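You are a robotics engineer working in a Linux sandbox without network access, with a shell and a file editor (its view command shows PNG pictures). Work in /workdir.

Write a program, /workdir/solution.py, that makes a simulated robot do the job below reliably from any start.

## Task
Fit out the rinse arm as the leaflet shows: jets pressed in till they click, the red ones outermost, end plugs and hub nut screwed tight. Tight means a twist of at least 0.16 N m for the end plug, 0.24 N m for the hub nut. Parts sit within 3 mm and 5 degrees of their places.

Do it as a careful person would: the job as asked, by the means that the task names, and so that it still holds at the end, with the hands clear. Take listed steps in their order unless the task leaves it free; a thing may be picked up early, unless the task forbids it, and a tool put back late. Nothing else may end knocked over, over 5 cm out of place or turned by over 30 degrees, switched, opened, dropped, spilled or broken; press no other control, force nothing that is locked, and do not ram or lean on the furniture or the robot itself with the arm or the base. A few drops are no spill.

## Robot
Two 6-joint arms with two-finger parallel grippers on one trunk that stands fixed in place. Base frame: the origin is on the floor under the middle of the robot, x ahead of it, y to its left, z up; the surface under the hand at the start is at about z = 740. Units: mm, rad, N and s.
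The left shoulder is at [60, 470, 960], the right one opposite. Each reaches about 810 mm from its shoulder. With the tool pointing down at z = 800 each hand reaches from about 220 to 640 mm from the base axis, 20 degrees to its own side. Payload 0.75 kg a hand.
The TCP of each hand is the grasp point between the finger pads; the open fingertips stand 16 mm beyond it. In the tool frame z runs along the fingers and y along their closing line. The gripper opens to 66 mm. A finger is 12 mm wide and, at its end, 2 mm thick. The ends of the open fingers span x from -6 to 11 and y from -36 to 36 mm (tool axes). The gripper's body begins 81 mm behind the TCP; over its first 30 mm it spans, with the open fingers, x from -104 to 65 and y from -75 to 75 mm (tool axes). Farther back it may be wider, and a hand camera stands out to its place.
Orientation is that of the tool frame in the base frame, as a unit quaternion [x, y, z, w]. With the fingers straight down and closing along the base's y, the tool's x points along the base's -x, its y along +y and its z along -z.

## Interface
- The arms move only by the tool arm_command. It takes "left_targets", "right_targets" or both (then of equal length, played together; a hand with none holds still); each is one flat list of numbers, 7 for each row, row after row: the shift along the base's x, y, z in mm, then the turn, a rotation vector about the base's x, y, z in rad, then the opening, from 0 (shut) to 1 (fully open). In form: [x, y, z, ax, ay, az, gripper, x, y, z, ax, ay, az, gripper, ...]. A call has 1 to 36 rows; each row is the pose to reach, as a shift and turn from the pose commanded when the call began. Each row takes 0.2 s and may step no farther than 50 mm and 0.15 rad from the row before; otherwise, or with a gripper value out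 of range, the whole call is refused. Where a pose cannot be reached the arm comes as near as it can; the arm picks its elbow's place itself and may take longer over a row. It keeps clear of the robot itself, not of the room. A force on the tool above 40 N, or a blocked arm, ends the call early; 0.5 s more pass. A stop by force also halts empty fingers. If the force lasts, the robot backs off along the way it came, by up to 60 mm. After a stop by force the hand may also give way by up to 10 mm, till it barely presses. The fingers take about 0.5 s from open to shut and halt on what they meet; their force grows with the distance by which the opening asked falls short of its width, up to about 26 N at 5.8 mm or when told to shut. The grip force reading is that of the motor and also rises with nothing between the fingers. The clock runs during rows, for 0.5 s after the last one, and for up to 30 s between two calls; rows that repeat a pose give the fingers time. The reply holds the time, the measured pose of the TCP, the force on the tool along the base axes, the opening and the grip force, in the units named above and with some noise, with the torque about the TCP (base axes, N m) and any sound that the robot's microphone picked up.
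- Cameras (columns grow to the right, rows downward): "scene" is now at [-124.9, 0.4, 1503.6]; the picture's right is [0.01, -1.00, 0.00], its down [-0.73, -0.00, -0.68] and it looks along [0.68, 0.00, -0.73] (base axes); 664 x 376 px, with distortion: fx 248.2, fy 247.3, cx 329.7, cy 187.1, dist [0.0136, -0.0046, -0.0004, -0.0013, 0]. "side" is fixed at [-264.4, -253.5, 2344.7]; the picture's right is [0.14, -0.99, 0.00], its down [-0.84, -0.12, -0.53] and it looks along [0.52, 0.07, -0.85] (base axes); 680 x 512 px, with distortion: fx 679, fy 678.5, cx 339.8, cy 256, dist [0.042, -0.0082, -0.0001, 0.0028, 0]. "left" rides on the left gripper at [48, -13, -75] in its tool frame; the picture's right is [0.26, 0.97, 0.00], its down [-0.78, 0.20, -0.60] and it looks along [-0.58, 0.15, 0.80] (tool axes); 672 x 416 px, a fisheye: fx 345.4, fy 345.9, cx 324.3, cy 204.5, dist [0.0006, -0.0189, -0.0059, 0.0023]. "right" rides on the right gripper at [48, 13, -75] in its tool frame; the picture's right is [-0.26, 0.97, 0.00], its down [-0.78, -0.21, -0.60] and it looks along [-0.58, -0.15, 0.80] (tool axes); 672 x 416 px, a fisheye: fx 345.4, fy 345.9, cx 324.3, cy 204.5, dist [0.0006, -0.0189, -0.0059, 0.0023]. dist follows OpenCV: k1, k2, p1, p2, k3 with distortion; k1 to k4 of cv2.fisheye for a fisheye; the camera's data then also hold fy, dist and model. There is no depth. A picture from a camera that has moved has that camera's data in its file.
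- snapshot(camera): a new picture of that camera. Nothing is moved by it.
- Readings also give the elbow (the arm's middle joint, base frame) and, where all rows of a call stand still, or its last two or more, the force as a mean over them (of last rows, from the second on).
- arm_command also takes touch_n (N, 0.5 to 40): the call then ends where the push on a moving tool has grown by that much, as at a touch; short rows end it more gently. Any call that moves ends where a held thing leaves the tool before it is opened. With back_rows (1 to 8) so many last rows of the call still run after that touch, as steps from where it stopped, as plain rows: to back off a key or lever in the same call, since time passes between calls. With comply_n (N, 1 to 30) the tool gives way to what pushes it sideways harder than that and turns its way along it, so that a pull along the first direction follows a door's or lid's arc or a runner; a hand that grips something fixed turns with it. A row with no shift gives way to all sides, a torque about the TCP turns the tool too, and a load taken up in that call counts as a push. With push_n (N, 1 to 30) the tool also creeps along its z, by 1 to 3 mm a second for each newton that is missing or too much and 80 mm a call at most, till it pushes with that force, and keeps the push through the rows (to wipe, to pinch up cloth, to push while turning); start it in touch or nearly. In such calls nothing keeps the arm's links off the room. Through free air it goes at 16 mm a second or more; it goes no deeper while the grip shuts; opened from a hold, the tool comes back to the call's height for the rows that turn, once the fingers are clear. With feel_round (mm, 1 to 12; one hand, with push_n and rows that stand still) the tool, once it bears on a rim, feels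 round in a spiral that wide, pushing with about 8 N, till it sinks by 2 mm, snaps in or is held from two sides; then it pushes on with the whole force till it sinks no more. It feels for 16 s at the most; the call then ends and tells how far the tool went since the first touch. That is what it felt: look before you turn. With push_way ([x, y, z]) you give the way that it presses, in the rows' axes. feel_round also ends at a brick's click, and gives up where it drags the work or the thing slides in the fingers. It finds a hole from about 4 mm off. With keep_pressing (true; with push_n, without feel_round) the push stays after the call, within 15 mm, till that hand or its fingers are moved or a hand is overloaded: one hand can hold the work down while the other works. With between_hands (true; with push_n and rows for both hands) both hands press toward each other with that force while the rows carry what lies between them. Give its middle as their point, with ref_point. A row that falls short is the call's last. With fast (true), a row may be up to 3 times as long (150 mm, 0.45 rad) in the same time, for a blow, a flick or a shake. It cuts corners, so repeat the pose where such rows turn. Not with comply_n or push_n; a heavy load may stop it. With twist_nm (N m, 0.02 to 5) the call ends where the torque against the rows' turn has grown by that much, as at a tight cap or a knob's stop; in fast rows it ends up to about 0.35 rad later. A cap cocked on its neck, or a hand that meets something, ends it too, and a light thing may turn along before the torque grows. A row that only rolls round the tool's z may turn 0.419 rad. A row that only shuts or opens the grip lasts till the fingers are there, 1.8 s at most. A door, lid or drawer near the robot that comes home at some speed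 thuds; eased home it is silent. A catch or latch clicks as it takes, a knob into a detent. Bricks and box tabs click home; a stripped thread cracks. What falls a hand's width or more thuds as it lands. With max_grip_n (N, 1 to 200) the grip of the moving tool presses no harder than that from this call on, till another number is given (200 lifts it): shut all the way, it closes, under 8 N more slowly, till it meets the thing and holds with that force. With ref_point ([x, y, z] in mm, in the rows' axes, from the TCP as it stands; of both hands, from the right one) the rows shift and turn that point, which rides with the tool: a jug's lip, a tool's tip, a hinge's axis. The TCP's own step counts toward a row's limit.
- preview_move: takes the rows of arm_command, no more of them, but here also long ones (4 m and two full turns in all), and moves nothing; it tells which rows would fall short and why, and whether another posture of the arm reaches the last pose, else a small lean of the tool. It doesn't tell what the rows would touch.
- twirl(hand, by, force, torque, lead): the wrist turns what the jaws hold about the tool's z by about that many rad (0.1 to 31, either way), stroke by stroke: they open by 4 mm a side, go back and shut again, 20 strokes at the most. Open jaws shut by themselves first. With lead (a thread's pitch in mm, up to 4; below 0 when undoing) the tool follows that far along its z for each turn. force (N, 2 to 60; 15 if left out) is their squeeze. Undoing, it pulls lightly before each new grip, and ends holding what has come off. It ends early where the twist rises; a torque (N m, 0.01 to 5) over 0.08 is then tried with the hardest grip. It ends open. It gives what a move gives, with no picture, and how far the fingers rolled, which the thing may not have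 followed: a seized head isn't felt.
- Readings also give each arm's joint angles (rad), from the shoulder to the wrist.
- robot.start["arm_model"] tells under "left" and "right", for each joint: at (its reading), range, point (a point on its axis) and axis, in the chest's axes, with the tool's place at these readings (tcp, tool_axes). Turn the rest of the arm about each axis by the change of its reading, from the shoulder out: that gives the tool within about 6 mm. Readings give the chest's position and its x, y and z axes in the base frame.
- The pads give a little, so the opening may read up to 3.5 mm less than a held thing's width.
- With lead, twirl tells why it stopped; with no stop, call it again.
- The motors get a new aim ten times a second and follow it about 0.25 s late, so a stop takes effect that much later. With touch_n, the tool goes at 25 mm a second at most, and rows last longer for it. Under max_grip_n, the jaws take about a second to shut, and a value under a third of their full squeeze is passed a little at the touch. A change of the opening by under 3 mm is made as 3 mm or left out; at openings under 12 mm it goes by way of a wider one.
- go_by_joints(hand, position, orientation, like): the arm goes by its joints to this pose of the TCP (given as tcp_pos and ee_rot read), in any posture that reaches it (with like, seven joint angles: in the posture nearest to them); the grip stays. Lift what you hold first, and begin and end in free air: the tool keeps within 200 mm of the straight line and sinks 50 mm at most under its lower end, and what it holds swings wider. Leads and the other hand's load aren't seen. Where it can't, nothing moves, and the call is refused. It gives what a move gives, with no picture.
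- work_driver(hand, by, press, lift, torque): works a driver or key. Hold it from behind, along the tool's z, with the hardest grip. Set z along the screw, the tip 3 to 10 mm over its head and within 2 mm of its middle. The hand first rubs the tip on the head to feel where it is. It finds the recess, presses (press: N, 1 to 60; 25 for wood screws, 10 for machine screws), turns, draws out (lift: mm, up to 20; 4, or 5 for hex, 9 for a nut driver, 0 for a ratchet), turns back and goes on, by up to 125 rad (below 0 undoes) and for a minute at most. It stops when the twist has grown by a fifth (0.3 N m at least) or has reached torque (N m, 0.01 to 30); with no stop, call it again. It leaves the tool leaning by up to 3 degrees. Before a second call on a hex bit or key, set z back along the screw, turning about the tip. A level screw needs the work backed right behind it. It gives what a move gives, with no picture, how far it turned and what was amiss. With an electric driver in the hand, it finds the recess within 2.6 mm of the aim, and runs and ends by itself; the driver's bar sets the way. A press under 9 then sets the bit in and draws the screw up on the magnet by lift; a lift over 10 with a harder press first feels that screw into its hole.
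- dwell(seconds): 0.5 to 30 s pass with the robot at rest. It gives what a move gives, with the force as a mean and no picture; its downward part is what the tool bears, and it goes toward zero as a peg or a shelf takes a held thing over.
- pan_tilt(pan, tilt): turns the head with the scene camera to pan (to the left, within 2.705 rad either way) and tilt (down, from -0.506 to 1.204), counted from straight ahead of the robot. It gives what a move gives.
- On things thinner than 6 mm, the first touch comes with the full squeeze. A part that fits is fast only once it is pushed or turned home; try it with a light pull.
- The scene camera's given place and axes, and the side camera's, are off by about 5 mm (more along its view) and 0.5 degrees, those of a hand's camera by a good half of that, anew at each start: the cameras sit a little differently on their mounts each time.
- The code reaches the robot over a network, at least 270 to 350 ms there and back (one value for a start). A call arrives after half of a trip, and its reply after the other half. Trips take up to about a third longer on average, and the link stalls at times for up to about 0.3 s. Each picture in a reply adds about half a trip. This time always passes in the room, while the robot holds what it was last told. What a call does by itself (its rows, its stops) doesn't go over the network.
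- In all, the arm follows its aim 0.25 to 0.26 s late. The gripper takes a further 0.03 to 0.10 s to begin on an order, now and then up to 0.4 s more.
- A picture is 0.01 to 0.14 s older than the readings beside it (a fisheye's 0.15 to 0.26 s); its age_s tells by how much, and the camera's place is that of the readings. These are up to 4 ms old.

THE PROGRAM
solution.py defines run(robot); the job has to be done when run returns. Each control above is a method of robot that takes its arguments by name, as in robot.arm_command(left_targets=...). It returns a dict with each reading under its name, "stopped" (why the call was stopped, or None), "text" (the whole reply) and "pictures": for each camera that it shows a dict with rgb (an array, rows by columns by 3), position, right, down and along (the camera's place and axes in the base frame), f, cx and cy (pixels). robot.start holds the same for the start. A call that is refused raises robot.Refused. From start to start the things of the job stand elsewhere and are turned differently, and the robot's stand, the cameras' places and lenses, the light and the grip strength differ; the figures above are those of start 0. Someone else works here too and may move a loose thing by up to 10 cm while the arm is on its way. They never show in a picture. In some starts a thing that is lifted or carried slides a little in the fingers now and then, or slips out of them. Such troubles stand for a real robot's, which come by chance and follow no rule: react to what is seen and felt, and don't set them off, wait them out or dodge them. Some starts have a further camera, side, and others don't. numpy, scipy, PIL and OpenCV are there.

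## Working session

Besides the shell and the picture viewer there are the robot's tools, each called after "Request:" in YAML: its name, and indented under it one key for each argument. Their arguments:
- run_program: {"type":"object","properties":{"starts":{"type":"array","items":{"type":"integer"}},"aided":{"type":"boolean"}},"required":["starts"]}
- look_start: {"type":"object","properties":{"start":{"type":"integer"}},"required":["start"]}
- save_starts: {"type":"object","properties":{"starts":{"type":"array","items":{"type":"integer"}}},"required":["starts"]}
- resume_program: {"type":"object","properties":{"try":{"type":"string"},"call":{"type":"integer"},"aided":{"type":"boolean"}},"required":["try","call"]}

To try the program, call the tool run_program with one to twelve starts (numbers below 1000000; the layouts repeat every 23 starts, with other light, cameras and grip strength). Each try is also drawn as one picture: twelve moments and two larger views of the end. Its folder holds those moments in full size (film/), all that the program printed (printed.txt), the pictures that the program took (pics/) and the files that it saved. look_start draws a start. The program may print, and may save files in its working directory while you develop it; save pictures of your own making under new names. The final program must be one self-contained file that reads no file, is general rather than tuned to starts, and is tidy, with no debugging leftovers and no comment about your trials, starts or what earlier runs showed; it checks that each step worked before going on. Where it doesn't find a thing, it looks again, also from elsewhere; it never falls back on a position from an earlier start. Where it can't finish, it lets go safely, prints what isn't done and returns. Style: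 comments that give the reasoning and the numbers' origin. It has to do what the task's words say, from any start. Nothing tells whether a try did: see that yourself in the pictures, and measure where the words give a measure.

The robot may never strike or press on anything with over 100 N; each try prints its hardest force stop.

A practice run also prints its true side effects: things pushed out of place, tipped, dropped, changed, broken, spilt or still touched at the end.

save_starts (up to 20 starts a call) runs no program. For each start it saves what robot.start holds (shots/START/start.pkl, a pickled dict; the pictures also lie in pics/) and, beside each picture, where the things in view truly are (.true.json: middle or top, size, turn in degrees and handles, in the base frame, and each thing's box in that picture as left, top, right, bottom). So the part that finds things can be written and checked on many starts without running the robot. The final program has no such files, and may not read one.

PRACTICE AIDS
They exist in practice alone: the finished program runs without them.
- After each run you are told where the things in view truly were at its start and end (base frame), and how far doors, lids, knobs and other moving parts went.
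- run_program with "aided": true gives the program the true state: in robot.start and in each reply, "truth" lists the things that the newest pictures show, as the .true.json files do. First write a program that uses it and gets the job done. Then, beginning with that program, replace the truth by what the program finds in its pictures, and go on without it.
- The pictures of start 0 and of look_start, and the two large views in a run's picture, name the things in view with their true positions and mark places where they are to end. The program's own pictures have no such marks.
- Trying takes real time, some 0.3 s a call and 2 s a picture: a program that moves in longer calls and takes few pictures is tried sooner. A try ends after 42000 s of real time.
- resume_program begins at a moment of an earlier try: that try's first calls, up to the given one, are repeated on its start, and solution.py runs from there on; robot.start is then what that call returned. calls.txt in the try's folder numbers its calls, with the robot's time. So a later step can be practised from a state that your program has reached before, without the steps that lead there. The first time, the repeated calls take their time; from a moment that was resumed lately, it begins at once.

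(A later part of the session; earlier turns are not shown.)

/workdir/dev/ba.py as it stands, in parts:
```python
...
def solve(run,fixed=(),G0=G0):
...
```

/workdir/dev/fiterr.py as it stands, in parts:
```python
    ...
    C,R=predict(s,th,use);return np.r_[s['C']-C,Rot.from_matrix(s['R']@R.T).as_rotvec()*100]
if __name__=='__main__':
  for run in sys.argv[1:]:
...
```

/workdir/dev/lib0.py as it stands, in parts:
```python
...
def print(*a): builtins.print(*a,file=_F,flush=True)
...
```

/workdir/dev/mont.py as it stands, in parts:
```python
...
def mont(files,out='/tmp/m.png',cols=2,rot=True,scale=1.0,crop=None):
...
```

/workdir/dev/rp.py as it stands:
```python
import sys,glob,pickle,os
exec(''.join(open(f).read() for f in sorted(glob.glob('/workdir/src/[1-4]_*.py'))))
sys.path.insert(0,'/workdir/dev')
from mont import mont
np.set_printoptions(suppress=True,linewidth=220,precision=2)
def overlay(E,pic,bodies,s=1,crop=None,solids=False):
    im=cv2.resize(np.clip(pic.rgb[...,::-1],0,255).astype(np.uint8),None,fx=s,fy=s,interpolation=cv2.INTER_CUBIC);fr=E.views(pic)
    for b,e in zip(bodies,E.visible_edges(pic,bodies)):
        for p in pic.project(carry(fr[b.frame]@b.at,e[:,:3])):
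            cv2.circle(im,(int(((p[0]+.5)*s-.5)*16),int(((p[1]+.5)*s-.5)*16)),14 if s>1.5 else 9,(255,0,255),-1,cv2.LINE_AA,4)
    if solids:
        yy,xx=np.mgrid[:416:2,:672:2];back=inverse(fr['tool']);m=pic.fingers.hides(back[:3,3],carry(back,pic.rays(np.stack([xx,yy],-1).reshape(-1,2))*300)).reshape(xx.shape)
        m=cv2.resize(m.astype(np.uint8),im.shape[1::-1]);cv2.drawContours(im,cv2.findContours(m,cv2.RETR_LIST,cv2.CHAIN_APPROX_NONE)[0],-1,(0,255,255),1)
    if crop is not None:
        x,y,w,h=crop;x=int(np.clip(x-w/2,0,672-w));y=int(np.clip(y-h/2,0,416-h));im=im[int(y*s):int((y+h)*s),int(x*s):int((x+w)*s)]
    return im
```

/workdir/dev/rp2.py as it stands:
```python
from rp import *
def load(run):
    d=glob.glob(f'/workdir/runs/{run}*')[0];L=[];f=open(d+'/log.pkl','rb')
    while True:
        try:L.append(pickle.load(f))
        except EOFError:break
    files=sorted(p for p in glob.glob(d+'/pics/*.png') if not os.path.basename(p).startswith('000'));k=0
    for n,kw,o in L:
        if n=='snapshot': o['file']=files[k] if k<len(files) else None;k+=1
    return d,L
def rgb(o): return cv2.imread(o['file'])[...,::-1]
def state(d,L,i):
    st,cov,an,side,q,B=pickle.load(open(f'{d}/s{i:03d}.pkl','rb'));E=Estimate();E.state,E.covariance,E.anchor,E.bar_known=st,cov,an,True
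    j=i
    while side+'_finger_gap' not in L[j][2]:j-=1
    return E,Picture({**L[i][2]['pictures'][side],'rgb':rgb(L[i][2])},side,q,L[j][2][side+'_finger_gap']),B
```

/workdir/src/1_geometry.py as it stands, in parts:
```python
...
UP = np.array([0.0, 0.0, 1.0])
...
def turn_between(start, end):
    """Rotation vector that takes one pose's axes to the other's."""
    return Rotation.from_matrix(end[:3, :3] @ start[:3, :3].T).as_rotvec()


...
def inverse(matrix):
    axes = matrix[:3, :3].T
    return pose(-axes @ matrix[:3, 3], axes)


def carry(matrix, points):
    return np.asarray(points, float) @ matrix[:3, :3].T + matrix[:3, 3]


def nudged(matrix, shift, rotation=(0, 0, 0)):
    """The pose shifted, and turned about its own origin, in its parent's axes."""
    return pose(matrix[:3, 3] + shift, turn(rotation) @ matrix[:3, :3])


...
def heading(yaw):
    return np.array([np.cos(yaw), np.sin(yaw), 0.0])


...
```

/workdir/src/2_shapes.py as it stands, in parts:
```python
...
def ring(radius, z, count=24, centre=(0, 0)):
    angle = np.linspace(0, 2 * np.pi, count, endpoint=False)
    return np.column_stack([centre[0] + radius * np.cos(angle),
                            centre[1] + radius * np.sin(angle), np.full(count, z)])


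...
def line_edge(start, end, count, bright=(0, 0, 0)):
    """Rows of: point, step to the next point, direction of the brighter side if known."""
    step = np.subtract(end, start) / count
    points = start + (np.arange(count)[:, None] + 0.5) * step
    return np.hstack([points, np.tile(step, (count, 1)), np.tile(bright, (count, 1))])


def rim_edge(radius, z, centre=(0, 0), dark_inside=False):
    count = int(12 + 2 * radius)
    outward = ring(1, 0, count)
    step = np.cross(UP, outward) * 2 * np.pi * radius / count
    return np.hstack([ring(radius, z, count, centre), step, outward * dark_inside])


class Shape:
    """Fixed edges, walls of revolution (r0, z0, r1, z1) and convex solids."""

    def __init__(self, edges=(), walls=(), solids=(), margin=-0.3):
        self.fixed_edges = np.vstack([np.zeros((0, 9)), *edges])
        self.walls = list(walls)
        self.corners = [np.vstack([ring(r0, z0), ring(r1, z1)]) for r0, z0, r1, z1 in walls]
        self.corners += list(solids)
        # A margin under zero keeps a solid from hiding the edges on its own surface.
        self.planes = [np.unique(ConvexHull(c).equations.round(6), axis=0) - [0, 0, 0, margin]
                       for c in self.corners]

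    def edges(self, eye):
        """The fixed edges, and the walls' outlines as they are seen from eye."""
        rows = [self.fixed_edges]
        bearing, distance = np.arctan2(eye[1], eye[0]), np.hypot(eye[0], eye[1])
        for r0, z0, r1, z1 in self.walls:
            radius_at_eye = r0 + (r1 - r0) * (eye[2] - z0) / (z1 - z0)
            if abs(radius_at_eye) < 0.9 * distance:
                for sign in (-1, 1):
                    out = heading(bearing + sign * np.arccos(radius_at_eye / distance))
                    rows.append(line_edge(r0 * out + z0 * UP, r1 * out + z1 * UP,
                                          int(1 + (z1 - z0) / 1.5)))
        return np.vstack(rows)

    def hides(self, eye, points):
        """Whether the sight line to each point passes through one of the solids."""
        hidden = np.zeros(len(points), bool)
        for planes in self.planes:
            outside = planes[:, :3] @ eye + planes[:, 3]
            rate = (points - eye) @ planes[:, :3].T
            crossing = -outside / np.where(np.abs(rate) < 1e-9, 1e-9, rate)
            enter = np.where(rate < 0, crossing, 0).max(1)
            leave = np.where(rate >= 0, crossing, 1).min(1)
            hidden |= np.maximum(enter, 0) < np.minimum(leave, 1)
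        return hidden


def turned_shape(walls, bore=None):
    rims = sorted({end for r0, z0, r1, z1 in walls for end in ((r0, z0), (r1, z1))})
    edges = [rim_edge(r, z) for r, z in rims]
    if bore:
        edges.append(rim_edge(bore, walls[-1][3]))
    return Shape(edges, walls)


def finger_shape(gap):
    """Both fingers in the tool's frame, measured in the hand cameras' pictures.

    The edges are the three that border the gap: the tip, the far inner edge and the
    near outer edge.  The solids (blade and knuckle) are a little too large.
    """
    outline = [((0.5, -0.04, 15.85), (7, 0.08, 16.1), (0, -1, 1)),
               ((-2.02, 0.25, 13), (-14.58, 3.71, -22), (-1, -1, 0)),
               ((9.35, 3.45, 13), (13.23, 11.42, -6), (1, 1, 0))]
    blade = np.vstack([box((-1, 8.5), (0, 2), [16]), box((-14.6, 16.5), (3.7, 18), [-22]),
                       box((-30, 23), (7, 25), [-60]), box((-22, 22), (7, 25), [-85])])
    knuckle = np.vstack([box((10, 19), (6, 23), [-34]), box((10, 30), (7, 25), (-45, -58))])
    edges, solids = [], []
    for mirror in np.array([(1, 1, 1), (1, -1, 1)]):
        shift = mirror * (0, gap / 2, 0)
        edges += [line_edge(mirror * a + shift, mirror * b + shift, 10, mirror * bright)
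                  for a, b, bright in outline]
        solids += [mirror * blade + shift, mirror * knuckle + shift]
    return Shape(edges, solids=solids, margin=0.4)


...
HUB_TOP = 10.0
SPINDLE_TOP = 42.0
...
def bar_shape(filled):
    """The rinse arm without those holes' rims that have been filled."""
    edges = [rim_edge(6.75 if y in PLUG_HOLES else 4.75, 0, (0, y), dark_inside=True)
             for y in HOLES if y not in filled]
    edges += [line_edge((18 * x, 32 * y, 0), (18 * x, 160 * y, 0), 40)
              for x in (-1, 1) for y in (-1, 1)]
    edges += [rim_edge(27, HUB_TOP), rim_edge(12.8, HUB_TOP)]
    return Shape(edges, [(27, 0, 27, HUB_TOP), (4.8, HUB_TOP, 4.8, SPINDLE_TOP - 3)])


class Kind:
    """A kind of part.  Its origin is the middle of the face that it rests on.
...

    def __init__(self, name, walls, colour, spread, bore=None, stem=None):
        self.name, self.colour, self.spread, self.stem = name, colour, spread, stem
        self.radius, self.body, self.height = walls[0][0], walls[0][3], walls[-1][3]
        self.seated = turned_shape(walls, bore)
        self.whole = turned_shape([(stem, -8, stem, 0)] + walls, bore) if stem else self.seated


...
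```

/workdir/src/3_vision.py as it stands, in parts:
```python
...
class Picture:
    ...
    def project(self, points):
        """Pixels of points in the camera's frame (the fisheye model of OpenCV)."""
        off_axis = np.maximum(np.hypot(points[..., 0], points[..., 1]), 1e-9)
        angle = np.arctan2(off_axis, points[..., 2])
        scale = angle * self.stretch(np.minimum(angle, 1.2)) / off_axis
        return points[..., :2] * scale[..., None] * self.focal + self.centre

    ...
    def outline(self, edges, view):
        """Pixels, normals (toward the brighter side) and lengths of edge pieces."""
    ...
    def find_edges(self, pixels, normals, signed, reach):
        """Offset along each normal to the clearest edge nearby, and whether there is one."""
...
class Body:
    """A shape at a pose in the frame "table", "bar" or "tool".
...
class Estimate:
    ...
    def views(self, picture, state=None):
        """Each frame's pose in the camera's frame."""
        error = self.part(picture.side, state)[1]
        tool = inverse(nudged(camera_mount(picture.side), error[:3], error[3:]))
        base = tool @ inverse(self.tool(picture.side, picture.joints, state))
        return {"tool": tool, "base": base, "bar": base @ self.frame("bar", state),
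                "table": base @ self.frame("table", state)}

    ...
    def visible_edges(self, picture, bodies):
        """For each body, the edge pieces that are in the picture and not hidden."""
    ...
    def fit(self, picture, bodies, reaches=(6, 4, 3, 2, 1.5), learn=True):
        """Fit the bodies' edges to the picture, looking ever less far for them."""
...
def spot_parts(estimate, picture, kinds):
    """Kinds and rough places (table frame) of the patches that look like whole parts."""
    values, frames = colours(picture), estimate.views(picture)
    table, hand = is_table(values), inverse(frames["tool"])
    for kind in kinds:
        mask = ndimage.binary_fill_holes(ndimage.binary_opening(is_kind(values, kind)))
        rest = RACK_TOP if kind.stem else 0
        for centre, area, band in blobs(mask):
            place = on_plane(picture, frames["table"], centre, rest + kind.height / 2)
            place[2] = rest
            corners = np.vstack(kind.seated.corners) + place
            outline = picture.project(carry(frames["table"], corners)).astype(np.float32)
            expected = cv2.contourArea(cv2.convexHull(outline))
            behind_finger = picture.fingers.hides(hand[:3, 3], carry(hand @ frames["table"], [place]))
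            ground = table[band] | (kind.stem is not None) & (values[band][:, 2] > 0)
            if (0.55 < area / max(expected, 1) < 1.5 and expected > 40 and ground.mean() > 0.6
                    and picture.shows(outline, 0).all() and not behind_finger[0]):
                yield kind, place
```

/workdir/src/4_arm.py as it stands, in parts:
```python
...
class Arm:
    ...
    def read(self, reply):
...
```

View /tmp/m.png

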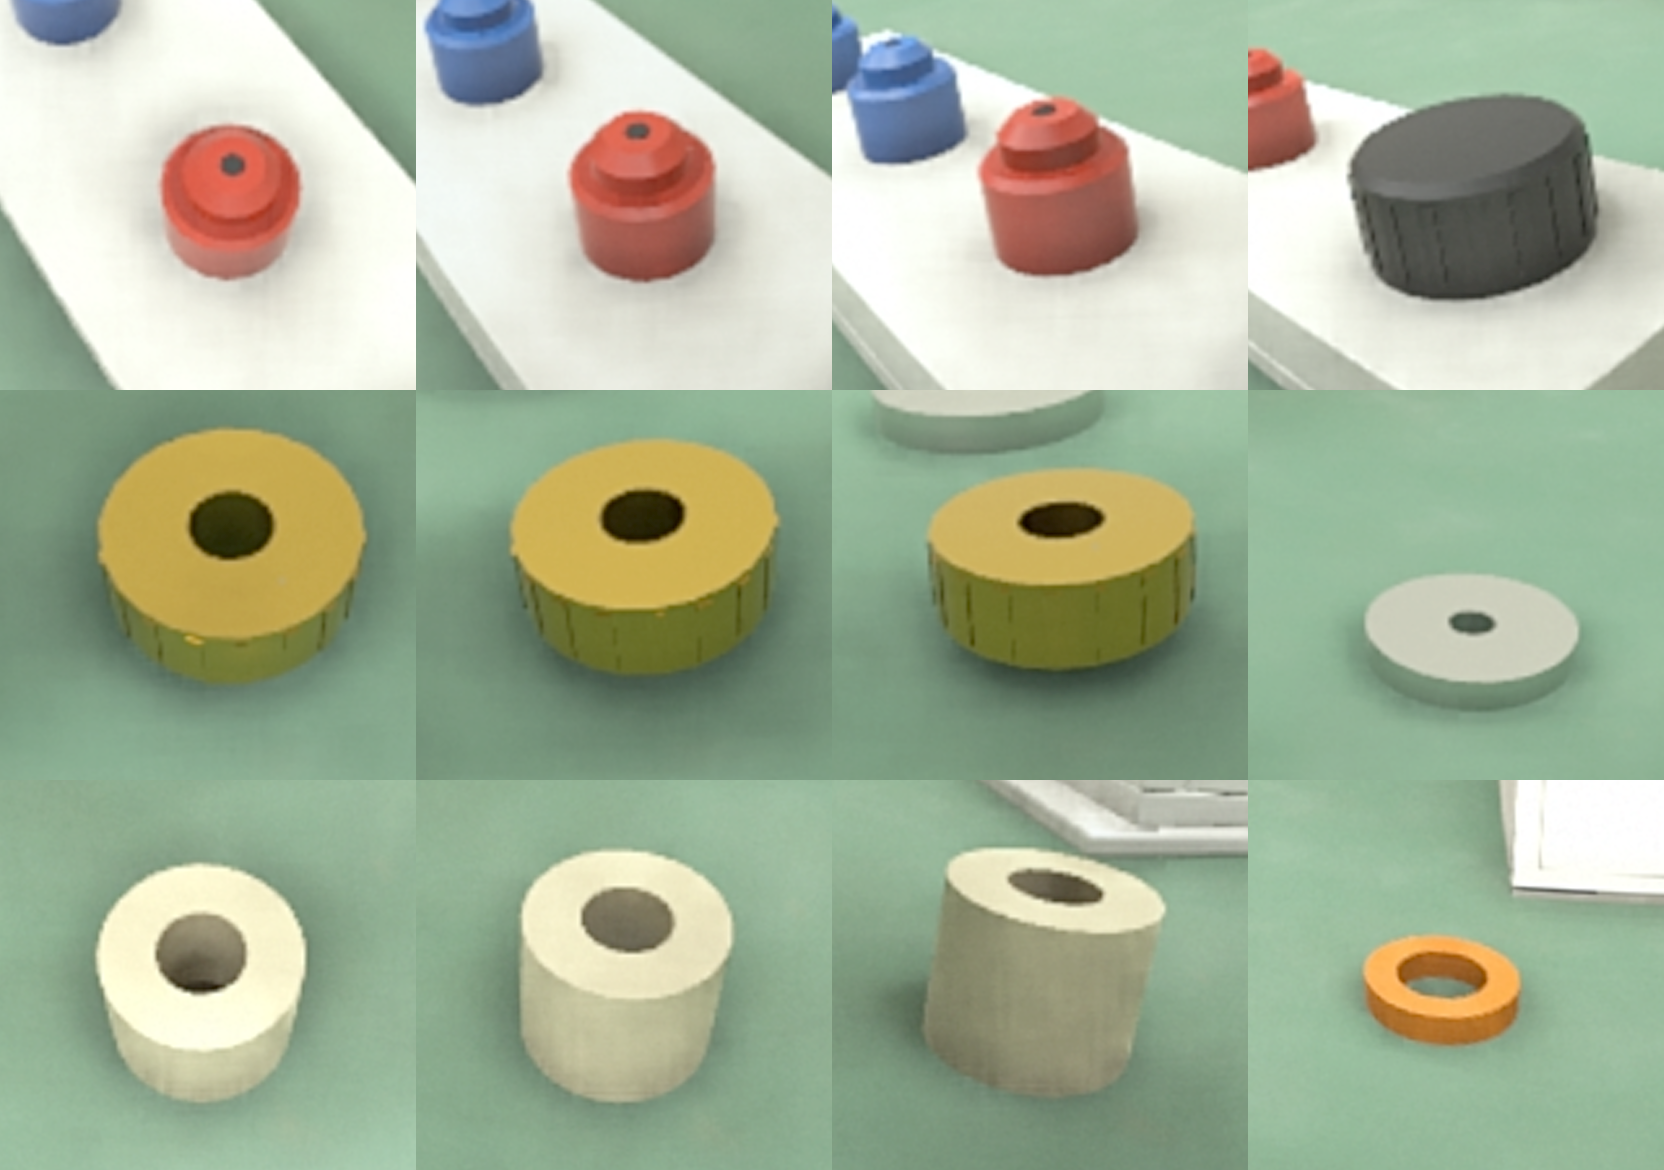

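```bash
cd /workdir/src
python - <<'E'
s=open('2_shapes.py').read()
a=s.index('class Shape:');b=s.index('    def hides')
s=s[:a]+'''class Shape:
    """Edges that are always there, a turned profile of (radius, z), and convex solids."""

    def __init__(self, edges=(), profile=(), solids=(), margin=-0.3):
        self.fixed_edges = np.vstack([np.zeros((0, 9)), *edges])
        self.profile = np.reshape(profile, (-1, 2)).astype(float)
        self.walls = [(*a, *b) for a, b in zip(profile, profile[1:]) if b[1] > a[1]]
        self.corners = [np.vstack([ring(r0, z0), ring(r1, z1)]) for r0, z0, r1, z1 in self.walls]
        self.corners += list(solids)
        # A margin under zero keeps a solid from hiding the edges on its own surface.
        self.planes = [np.unique(ConvexHull(c).equations.round(6), axis=0) - [0, 0, 0, margin]
                       for c in self.corners]

    def edges(self, eye):
        """The fixed edges, and the profile's contour as it is seen from eye."""
        rows = [self.fixed_edges]
        bearing, distance = np.arctan2(eye[1], eye[0]), np.hypot(eye[0], eye[1])
        for r0, z0, r1, z1 in self.walls:
            radius_at_eye = r0 + (r1 - r0) * (eye[2] - z0) / (z1 - z0)
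            if abs(radius_at_eye) < 0.95 * distance:
                for sign in (-1, 1):
                    out = heading(bearing + sign * np.arccos(radius_at_eye / distance))
                    rows.append(line_edge(r0 * out + z0 * UP, r1 * out + z1 * UP,
                                          int(1 + (z1 - z0) / 1.5)))
        # A rim is contour where just one of the two faces that meet in it faces the eye.
        runs = np.vstack([(1, 0), np.diff(self.profile, axis=0), (-1, 0)])
        for (radius, z), below, above in zip(self.profile, runs, runs[1:]):
            if below[0] * above[1] > below[1] * above[0]:
                rim = rim_edge(radius, z)
                outward = rim[:, :2] @ eye[:2] / radius - radius
                first, second = (dz * outward - dr * (eye[2] - z) for dr, dz in (below, above))
                rows.append(rim[first * second < 0])
        return np.vstack(rows)

'''+s[b:]
a=s.index('def turned_shape');b=s.index('def finger_shape')
s=s[:a]+s[b:]
s=s.replace('''    edges += [rim_edge(27, HUB_TOP), rim_edge(12.8, HUB_TOP)]
    return Shape(edges, [(27, 0, 27, HUB_TOP), (4.8, HUB_TOP, 4.8, SPINDLE_TOP - 3)])''','''    edges.append(rim_edge(12.8, HUB_TOP))
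    return Shape(edges, [(27, 0), (27, HUB_TOP), (4.8, HUB_TOP), (4.8, SPINDLE_TOP - 3)])''')
a=s.index('    def __init__(self, name, walls')
s=s[:a]+'''    def __init__(self, name, profile, bore, colour, spread, stem=()):
        self.name, self.colour, self.spread, self.stem = name, colour, spread, bool(stem)
        self.radius, self.height = np.max(profile, axis=0)
        top = [rim_edge(bore, self.height, dark_inside=True)] if bore else []
        self.seated = Shape(top, profile)
        self.whole = Shape(top, [*stem, *profile])


RACK_TOP = 16.0
JET = [(9, 0), (9, 11), (8, 12), (6.2, 12), (6.2, 15), (3.2, 17)]
JET_STEM = [(3.3, -8), (4.3, -6), (4.3, 0)]
BUSH = Kind("bearing bush", [(12.5, 0), (12.5, 20)], 5.5, (0.27, 0.03, 0.1), (0.16, 0.3, 0.9))
SEAL = Kind("hub seal", [(22, 0), (22, 9)], 13, (0.85, -0.6, -0.4), (0.4, 0.7, 1.2))
COVER = Kind("hub cover", [(25, 0), (25, 8)], 5.5, (0.26, 0.1, 0), (0.15, 0.2, 0.9))
NUT = Kind("hub nut", [(12, 0), (12, 3), (16, 3), (16, 15)], 5, (0.42, -0.8, -0.3), (0.24, 0.65, 1.2))
BLUE = Kind("blue jet", JET, 1.4, (-0.2, 0.85, -0.4), (0.6, 0.45, 1.2), JET_STEM)
RED = Kind("red jet", JET, 1.4, (1.3, 0.05, -0.8), (0.7, 0.4, 1.4), JET_STEM)
PLUG = Kind("end plug", [(14, 0), (14, 13), (13, 14)], 0, (0.25, 0.17, -1.1), (0.22, 0.25, 0.85),
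            [(5, -8), (6, -7), (6, 0)])
KINDS = (BUSH, SEAL, COVER, NUT, BLUE, RED, PLUG)


'''
open('2_shapes.py','w').write(s)
s=open('3_vision.py').read()
s=s.replace("(kind.stem is not None)","kind.stem")
open('3_vision.py','w').write(s)
E
cd ../dev; cat > fitprof.py <<'E'
from rp2 import *
from scipy.optimize import least_squares
from scipy.spatial import cKDTree
def fitprof(name,make,g0,sd,items,out):
    g=np.array(g0,float);S=[]
    for run,i in items:
        d,L=load(run);E,pic,B=state(d,L,i);fr,at=B[0];S.append([E,pic,fr,at,at.copy()])
    for it,reach in enumerate((8,6,4,3,2,2,1.5,1.5,1.5)):
        M=[]
        for s in S:
            E,pic,fr,at,_=s;b=Body(make(g,fr),fr,at,(3,3,2,.003,.003,.003) if fr=='table' else (2,1,2,.03,.08,.03))
            if it==0: E.fit(pic,[b],(14,10,6,4),learn=False);s[3]=s[4]=b.at
            e=E.visible_edges(pic,[b])[0];V=E.views(pic)[fr];px,n,l=pic.outline(e,V@b.at);o,f=pic.find_edges(px,n,e[:,6:].any(1),reach)
            M.append((e[f,:3],(px+o[:,None]*n)[f],n[f],np.sqrt(np.minimum(l[f],12)/12),V))
        def res(x):
            r=[(x[:len(g)]-g0)/sd]
            for k,(s,m) in enumerate(zip(S,M)):
                u=x[len(g)+6*k:][:6];at=nudged(s[3],u[:3],u[3:]/100);V=m[4]@at;e=make(x[:len(g)],s[2],True).edges(inverse(m[4]@s[3])[:3,3]);dd,j=cKDTree(e[:,:3]).query(m[0])
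                r.append(((s[1].project(carry(V,e[j,:3]))-m[1])*m[2]).sum(1)*m[3]/.3*(dd<1));r.append((at-s[4])[:3,3]/2);r.append(turn_between(s[4],at)/(.006 if s[2]=='table' else .05))
            return np.concatenate(r)
        x=least_squares(res,np.r_[g,np.zeros(6*len(S))],loss='cauchy',f_scale=max(1,reach/2),max_nfev=4,diff_step=None,x_scale=1).x;g=x[:len(g)]
        for k,s in enumerate(S):u=x[len(g)+6*k:][:6];s[3]=nudged(s[3],u[:3],u[3:]/100)
    sup=[]
    for E,pic,fr,at,_ in S:
        b=Body(make(g,fr),fr,at,(.01,)*3+(0,)*3);E.fit(pic,[b],(1.5,),learn=False);sup.append(round(float(b.support),2));c=pic.project(carry(E.views(pic)[fr]@at,[0,0,6.]))
        out.append((255*(overlay(E,pic,[b],2.4,(*c,130,125))/255)**.7).astype(np.uint8))
    print(name,g,sup,[s[3][:3,3].round(1).tolist() for s in S])
class Light(Shape):
    def __init__(s,edges,profile):
        s.fixed_edges=np.vstack([np.zeros((0,9)),*edges]);s.profile=np.array(profile,float);s.walls=[(*a,*b) for a,b in zip(profile,profile[1:]) if b[1]>a[1]]
def mk(profile,bore,light): return (Light if light else Shape)([rim_edge(bore,profile[-1][1],dark_inside=True)] if bore else [],profile)
if __name__=='__main__':
    out=[]
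    fitprof('jet',lambda g,fr,l=False:mk([(g[0],0),(g[0],g[1]),(g[2],g[3]),(g[4],g[3]),(g[4],g[5]),(g[6],g[7])],g[8],l),[9.01,11.01,8.01,12.01,6.2,15.1,3.2,17.2,1.4],np.array([.1,1,1,1,1,1,1,1,1]),[('010',12),('010',14),('010',16),('008',15),('008',19)],out)
    fitprof('plug',lambda g,fr,l=False:mk([(g[0],0),(g[0],g[1]),(g[2],g[3])],0,l),[14.1,13,13.1,14.1],np.array([.1,1,1,1]),[('010',18),('010',20),('010',22)],out)
    fitprof('nut',lambda g,fr,l=False:mk([(g[0],g[1]),(g[0],g[2])],g[3],l),[16.1,3,15.1,5.1],np.array([.1,2,.2,1]),[('010',24),('010',26),('010',29)],out)
    fitprof('bush',lambda g,fr,l=False:mk([(g[0],0),(g[0],g[1])],g[2],l),[12.4,20,5.4],np.array([.1,1,1]),[('010',103),('010',105),('010',107)],out)
    fitprof('seal',lambda g,fr,l=False:mk([(g[0],0),(g[0],g[1])],g[2],l),[22.1,9.1,13.1],np.array([.1,1,1]),[('010',109),('010',111)],out)
    fitprof('cover',lambda g,fr,l=False:mk([(g[0],0),(g[0],g[1])],g[2],l),[25.1,8,5.4],np.array([.1,1,1]),[('010',31),('010',34)],out)
    mont(out,cols=6,scale=.9)
E
time python fitprof.py
```

```text
Traceback (most recent call last):
  File "/workdir/dev/fitprof.py", line 34, in <module>
    fitprof('jet',lambda g,fr,l=False:mk([(g[0],0),(g[0],g[1]),(g[2],g[3]),(g[4],g[3]),(g[4],g[5]),(g[6],g[7])],g[8],l),[9.01,11.01,8.01,12.01,6.2,15.1,3.2,17.2,1.4],np.array([.1,1,1,1,1,1,1,1,1]),[('010',12),('010',14),('010',16),('008',15),('008',19)],out)
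    ~~~~~~~^^^^^^^^^^^^^^^^^^^^^^^^^^^^^^^^^^^^^^^^^^^^^^^^^^^^^^^^^^^^^^^^^^^^^^^^^^^^^^^^^^^^^^^^^^^^^^^^^^^^^^^^^^^^^^^^^^^^^^^^^^^^^^^^^^^^^^^^^^^^^^^^^^^^^^^^^^^^^^^^^^^^^^^^^^^^^^^^^^^^^^^^^^^^^^^^^^^^^^^^^^^^^^^^^^^^^^^^^^^^^^^^^^^^^^^^^^^^^^^^^^^^^^^
  File "/workdir/dev/fitprof.py", line 21, in fitprof
    x=least_squares(res,np.r_[g,np.zeros(6*len(S))],loss='cauchy',f_scale=max(1,reach/2),max_nfev=4,diff_step=None,x_scale=1).x;g=x[:len(g)]
      ~~~~~~~~~~~~~^^^^^^^^^^^^^^^^^^^^^^^^^^^^^^^^^^^^^^^^^^^^^^^^^^^^^^^^^^^^^^^^^^^^^^^^^^^^^^^^^^^^^^^^^^^^^^^^^^^^^^^^^^
  File "/workdir/dev/fitprof.py", line 18, in res
    u=x[len(g)+6*k:][:6];at=nudged(s[3],u[:3],u[3:]/100);V=m[4]@at;e=make(x[:len(g)],s[2],True).edges(inverse(m[4]@s[3])[:3,3]);dd,j=cKDTree(e[:,:3]).query(m[0])
                                                                     ~~~~~~~~~~~~~~~~~~~~~~~~~~~~~~~~^^^^^^^^^^^^^^^^^^^^^^^^^^
  File "<string>", line 176, in edges
  File "<string>", line 143, in rim_edge
  File "<string>", line 125, in ring
ValueError: Number of samples, -4, must be non-negative.

real	0m2.232s
user	0m3.160s
sys	0m0.079s
```

View /tmp/m.png

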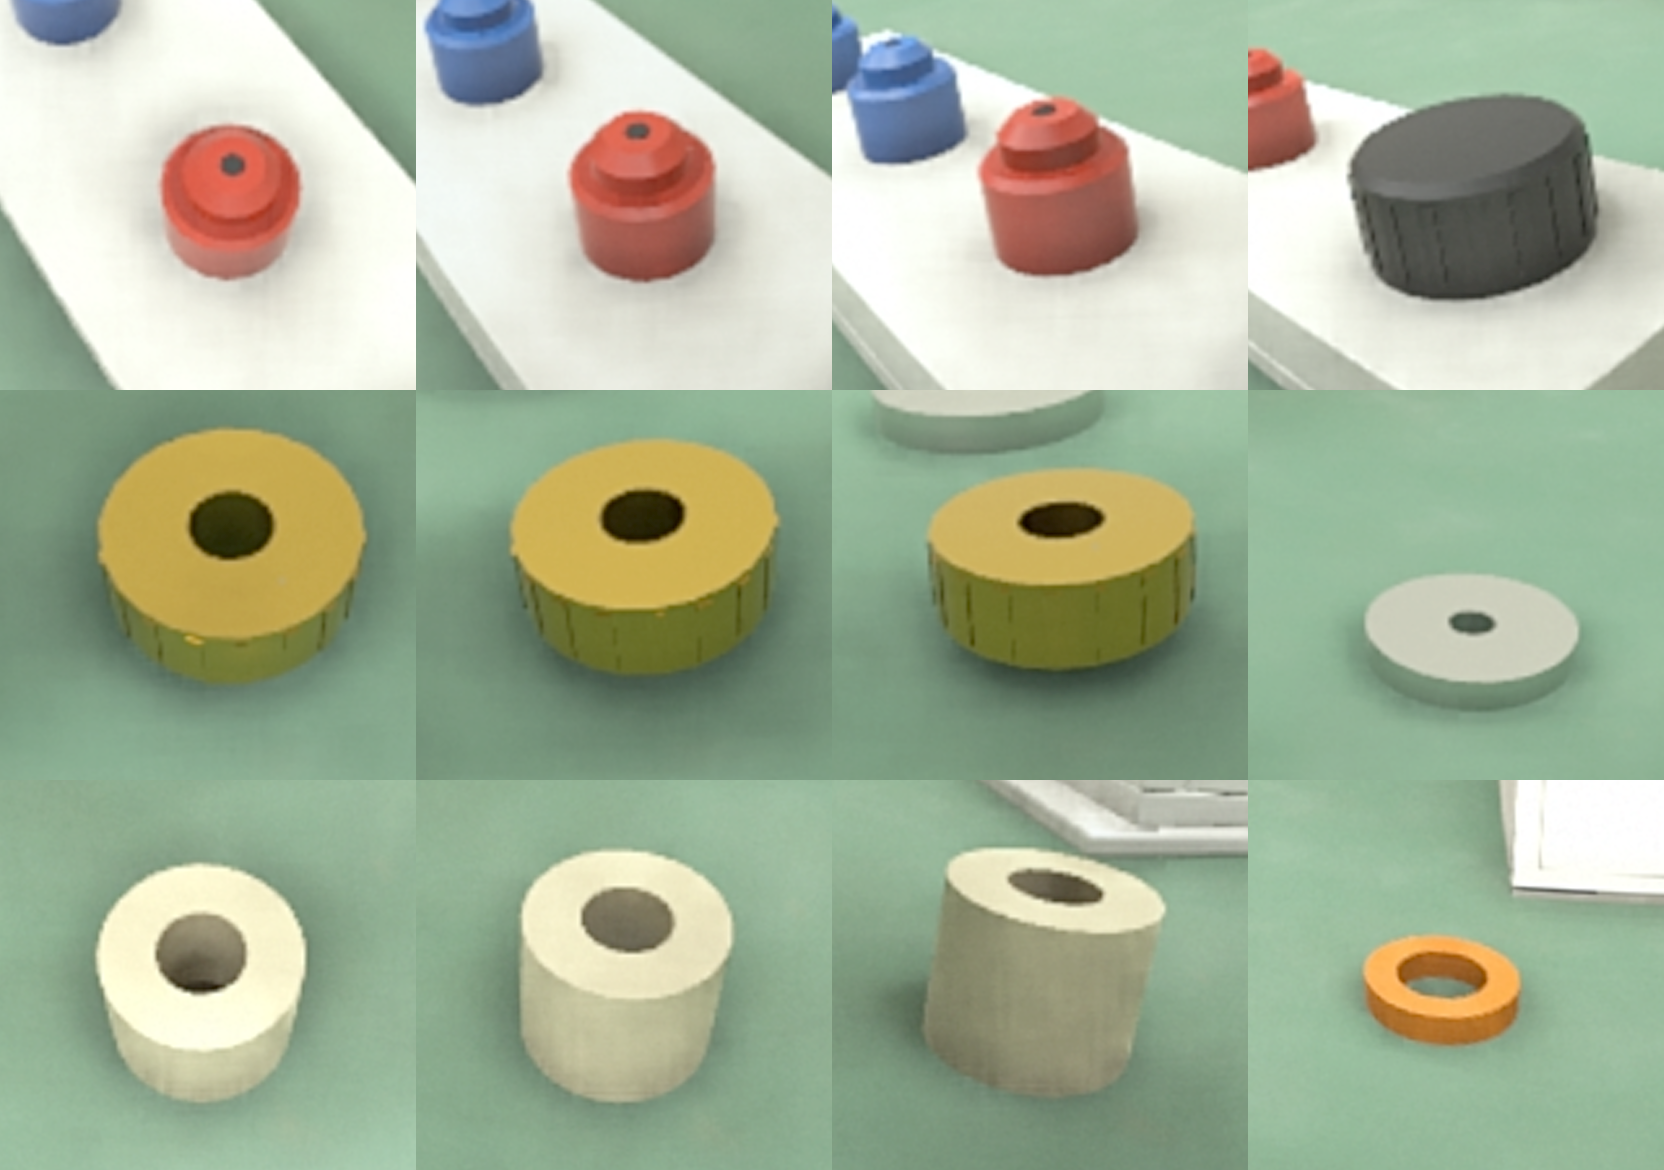

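```bash
cd /workdir/dev; python - <<'E'
s=open('fitprof.py').read()
s=s.replace("x=least_squares(res,np.r_[g,np.zeros(6*len(S))],loss='cauchy',f_scale=max(1,reach/2),max_nfev=4,diff_step=None,x_scale=1).x;g=x[:len(g)]",
"x=np.r_[g,np.zeros(6*len(S))];r=res(x);J=np.array([(res(x+e*1e-3)-r)/1e-3 for e in np.eye(len(x))]).T;J[np.abs(J)>100]=0;w=1/(1+(r/reach)**2);w[:len(g)]=1;x=x-np.linalg.solve(J.T@(J*w[:,None])+np.eye(len(x)),J.T@(w*r));g=x[:len(g)]")
open('fitprof.py','w').write(s)
E
rm /tmp/m.png; time python fitprof.py 2>&1 | tail -12 | cut -c1-260
```

```text
seal [22.14  9.01 12.87] [0.99, 0.99] [[684.3, 169.3, -2.4], [684.8, 169.1, -1.3]]
Traceback (most recent call last):
  File "/workdir/dev/fitprof.py", line 39, in <module>
    fitprof('cover',lambda g,fr,l=False:mk([(g[0],0),(g[0],g[1])],g[2],l),[25.1,8,5.4],np.array([.1,1,1]),[('010',31),('010',34)],out)
    ~~~~~~~^^^^^^^^^^^^^^^^^^^^^^^^^^^^^^^^^^^^^^^^^^^^^^^^^^^^^^^^^^^^^^^^^^^^^^^^^^^^^^^^^^^^^^^^^^^^^^^^^^^^^^^^^^^^^^^^^^^^^^^^^^^
  File "/workdir/dev/fitprof.py", line 13, in fitprof
    e=E.visible_edges(pic,[b])[0];V=E.views(pic)[fr];px,n,l=pic.outline(e,V@b.at);o,f=pic.find_edges(px,n,e[:,6:].any(1),reach)
                                                                                      ~~~~~~~~~~~~~~^^^^^^^^^^^^^^^^^^^^^^^^^^^
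  File "<string>", line 318, in find_edges
  File "<string>", line 303, in sample
cv2.error: OpenCV(4.12.0) /io/opencv/modules/imgproc/src/imgwarp.cpp:1703: error: (-215:Assertion failed) !_map1.empty() in function 'remap'

real	0m3.876s
user	0m4.890s
sys	0m0.105s
```

```bash
cd /workdir/dev; sed -i "s/\[('010',31),('010',34)\]/[('010',31)]/" fitprof.py; python fitprof.py 2>&1 | tail -12 | cut -c1-260
```

```text
jet [ 8.94 11.4   8.22 12.35  8.07 12.59  4.01 17.54  1.52] [0.81, 0.93, 0.94, 0.93, 0.93] [[396.0, -331.8, 15.0], [396.3, -330.9, 14.5], [396.6, -330.0, 14.6], [399.6, -238.8, 16.5], [400.1, -238.4, 16.7]]
plug [14.21 11.61 13.   13.26] [0.99, 0.97, 0.97] [[392.7, -386.7, 16.6], [392.4, -387.0, 16.4], [392.1, -387.0, 16.3]]
nut [16.16  3.91 15.11  5.24] [0.95, 0.88, 0.95] [[601.2, -439.1, -1.2], [601.7, -439.1, -1.4], [601.7, -438.8, -1.0]]
bush [12.39 20.11  5.44] [0.99, 0.98, 0.95] [[486.1, 131.1, 0.3], [486.1, 131.0, -0.0], [485.7, 131.3, -0.7]]
seal [22.14  9.01 12.87] [0.99, 0.99] [[684.3, 169.3, -2.4], [684.8, 169.1, -1.3]]
cover [25.18  8.39  5.43] [0.92] [[690.1, -429.5, -2.6]]
```

View /tmp/m.png

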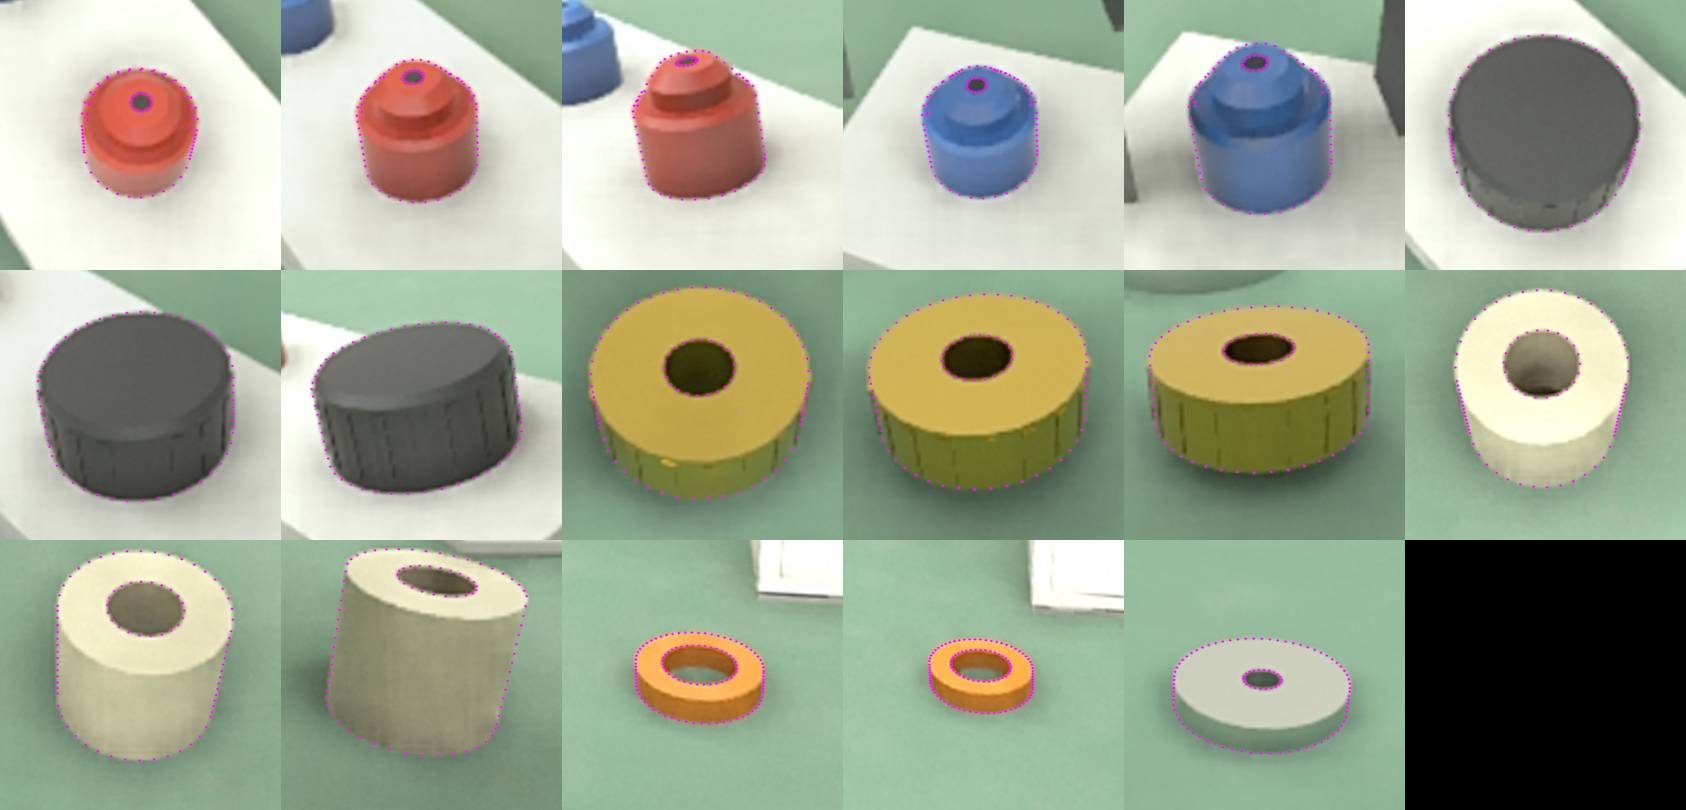

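```bash
cd /workdir/dev; cat > t3.py <<'E'
from fitprof import *
out=[]
fitprof('jet',lambda g,fr,l=False:mk([(g[0],0),(g[0],g[1]),(g[2],g[3]),(g[4],g[3]),(g[4],g[5]),(g[6],g[7])],g[8],l),[9.01,11.2,8.2,12.01,6.2,15.1,3.7,17.4,1.55],np.array([.05,.3,.3,.1,.1,.4,.5,.5,.3]),[('010',12),('010',14),('010',16),('008',15),('008',19),('008',13)],out)
fitprof('jet',lambda g,fr,l=False:mk([(g[0],-g[1]),(g[2],-g[3]),(g[2],0),(9,0),(9,11.3),(8.2,12),(6.2,12),(6.2,15.3),(3.8,17.4)],1.55,l),[3.3,7.6,4.2,6],np.array([1,.3,.4,1]),[('008',23),('008',25),('008',28),('008',35)],out)
mont(out,cols=5)
E
python t3.py 2>&1 | tail -3 | cut -c1-300
```

```text
jet [ 8.86 11.22  8.2  12.01  7.08 14.05  3.89 17.38  1.5 ] [0.79, 0.9, 0.91, 0.9, 0.88, 0.88] [[395.6, -332.2, 16.6], [395.9, -331.5, 15.3], [396.1, -330.8, 15.2], [399.0, -239.1, 17.3], [399.5, -238.7, 17.3], [399.5, -238.9, 17.0]]
jet [3.72 7.8  4.63 6.58] [0.87, 0.9, 0.52, 0.9] [[7.1, -0.2, 18.1], [7.1, -0.2, 18.0], [9.5, -0.0, 17.1], [7.6, -0.2, 16.8]]
```

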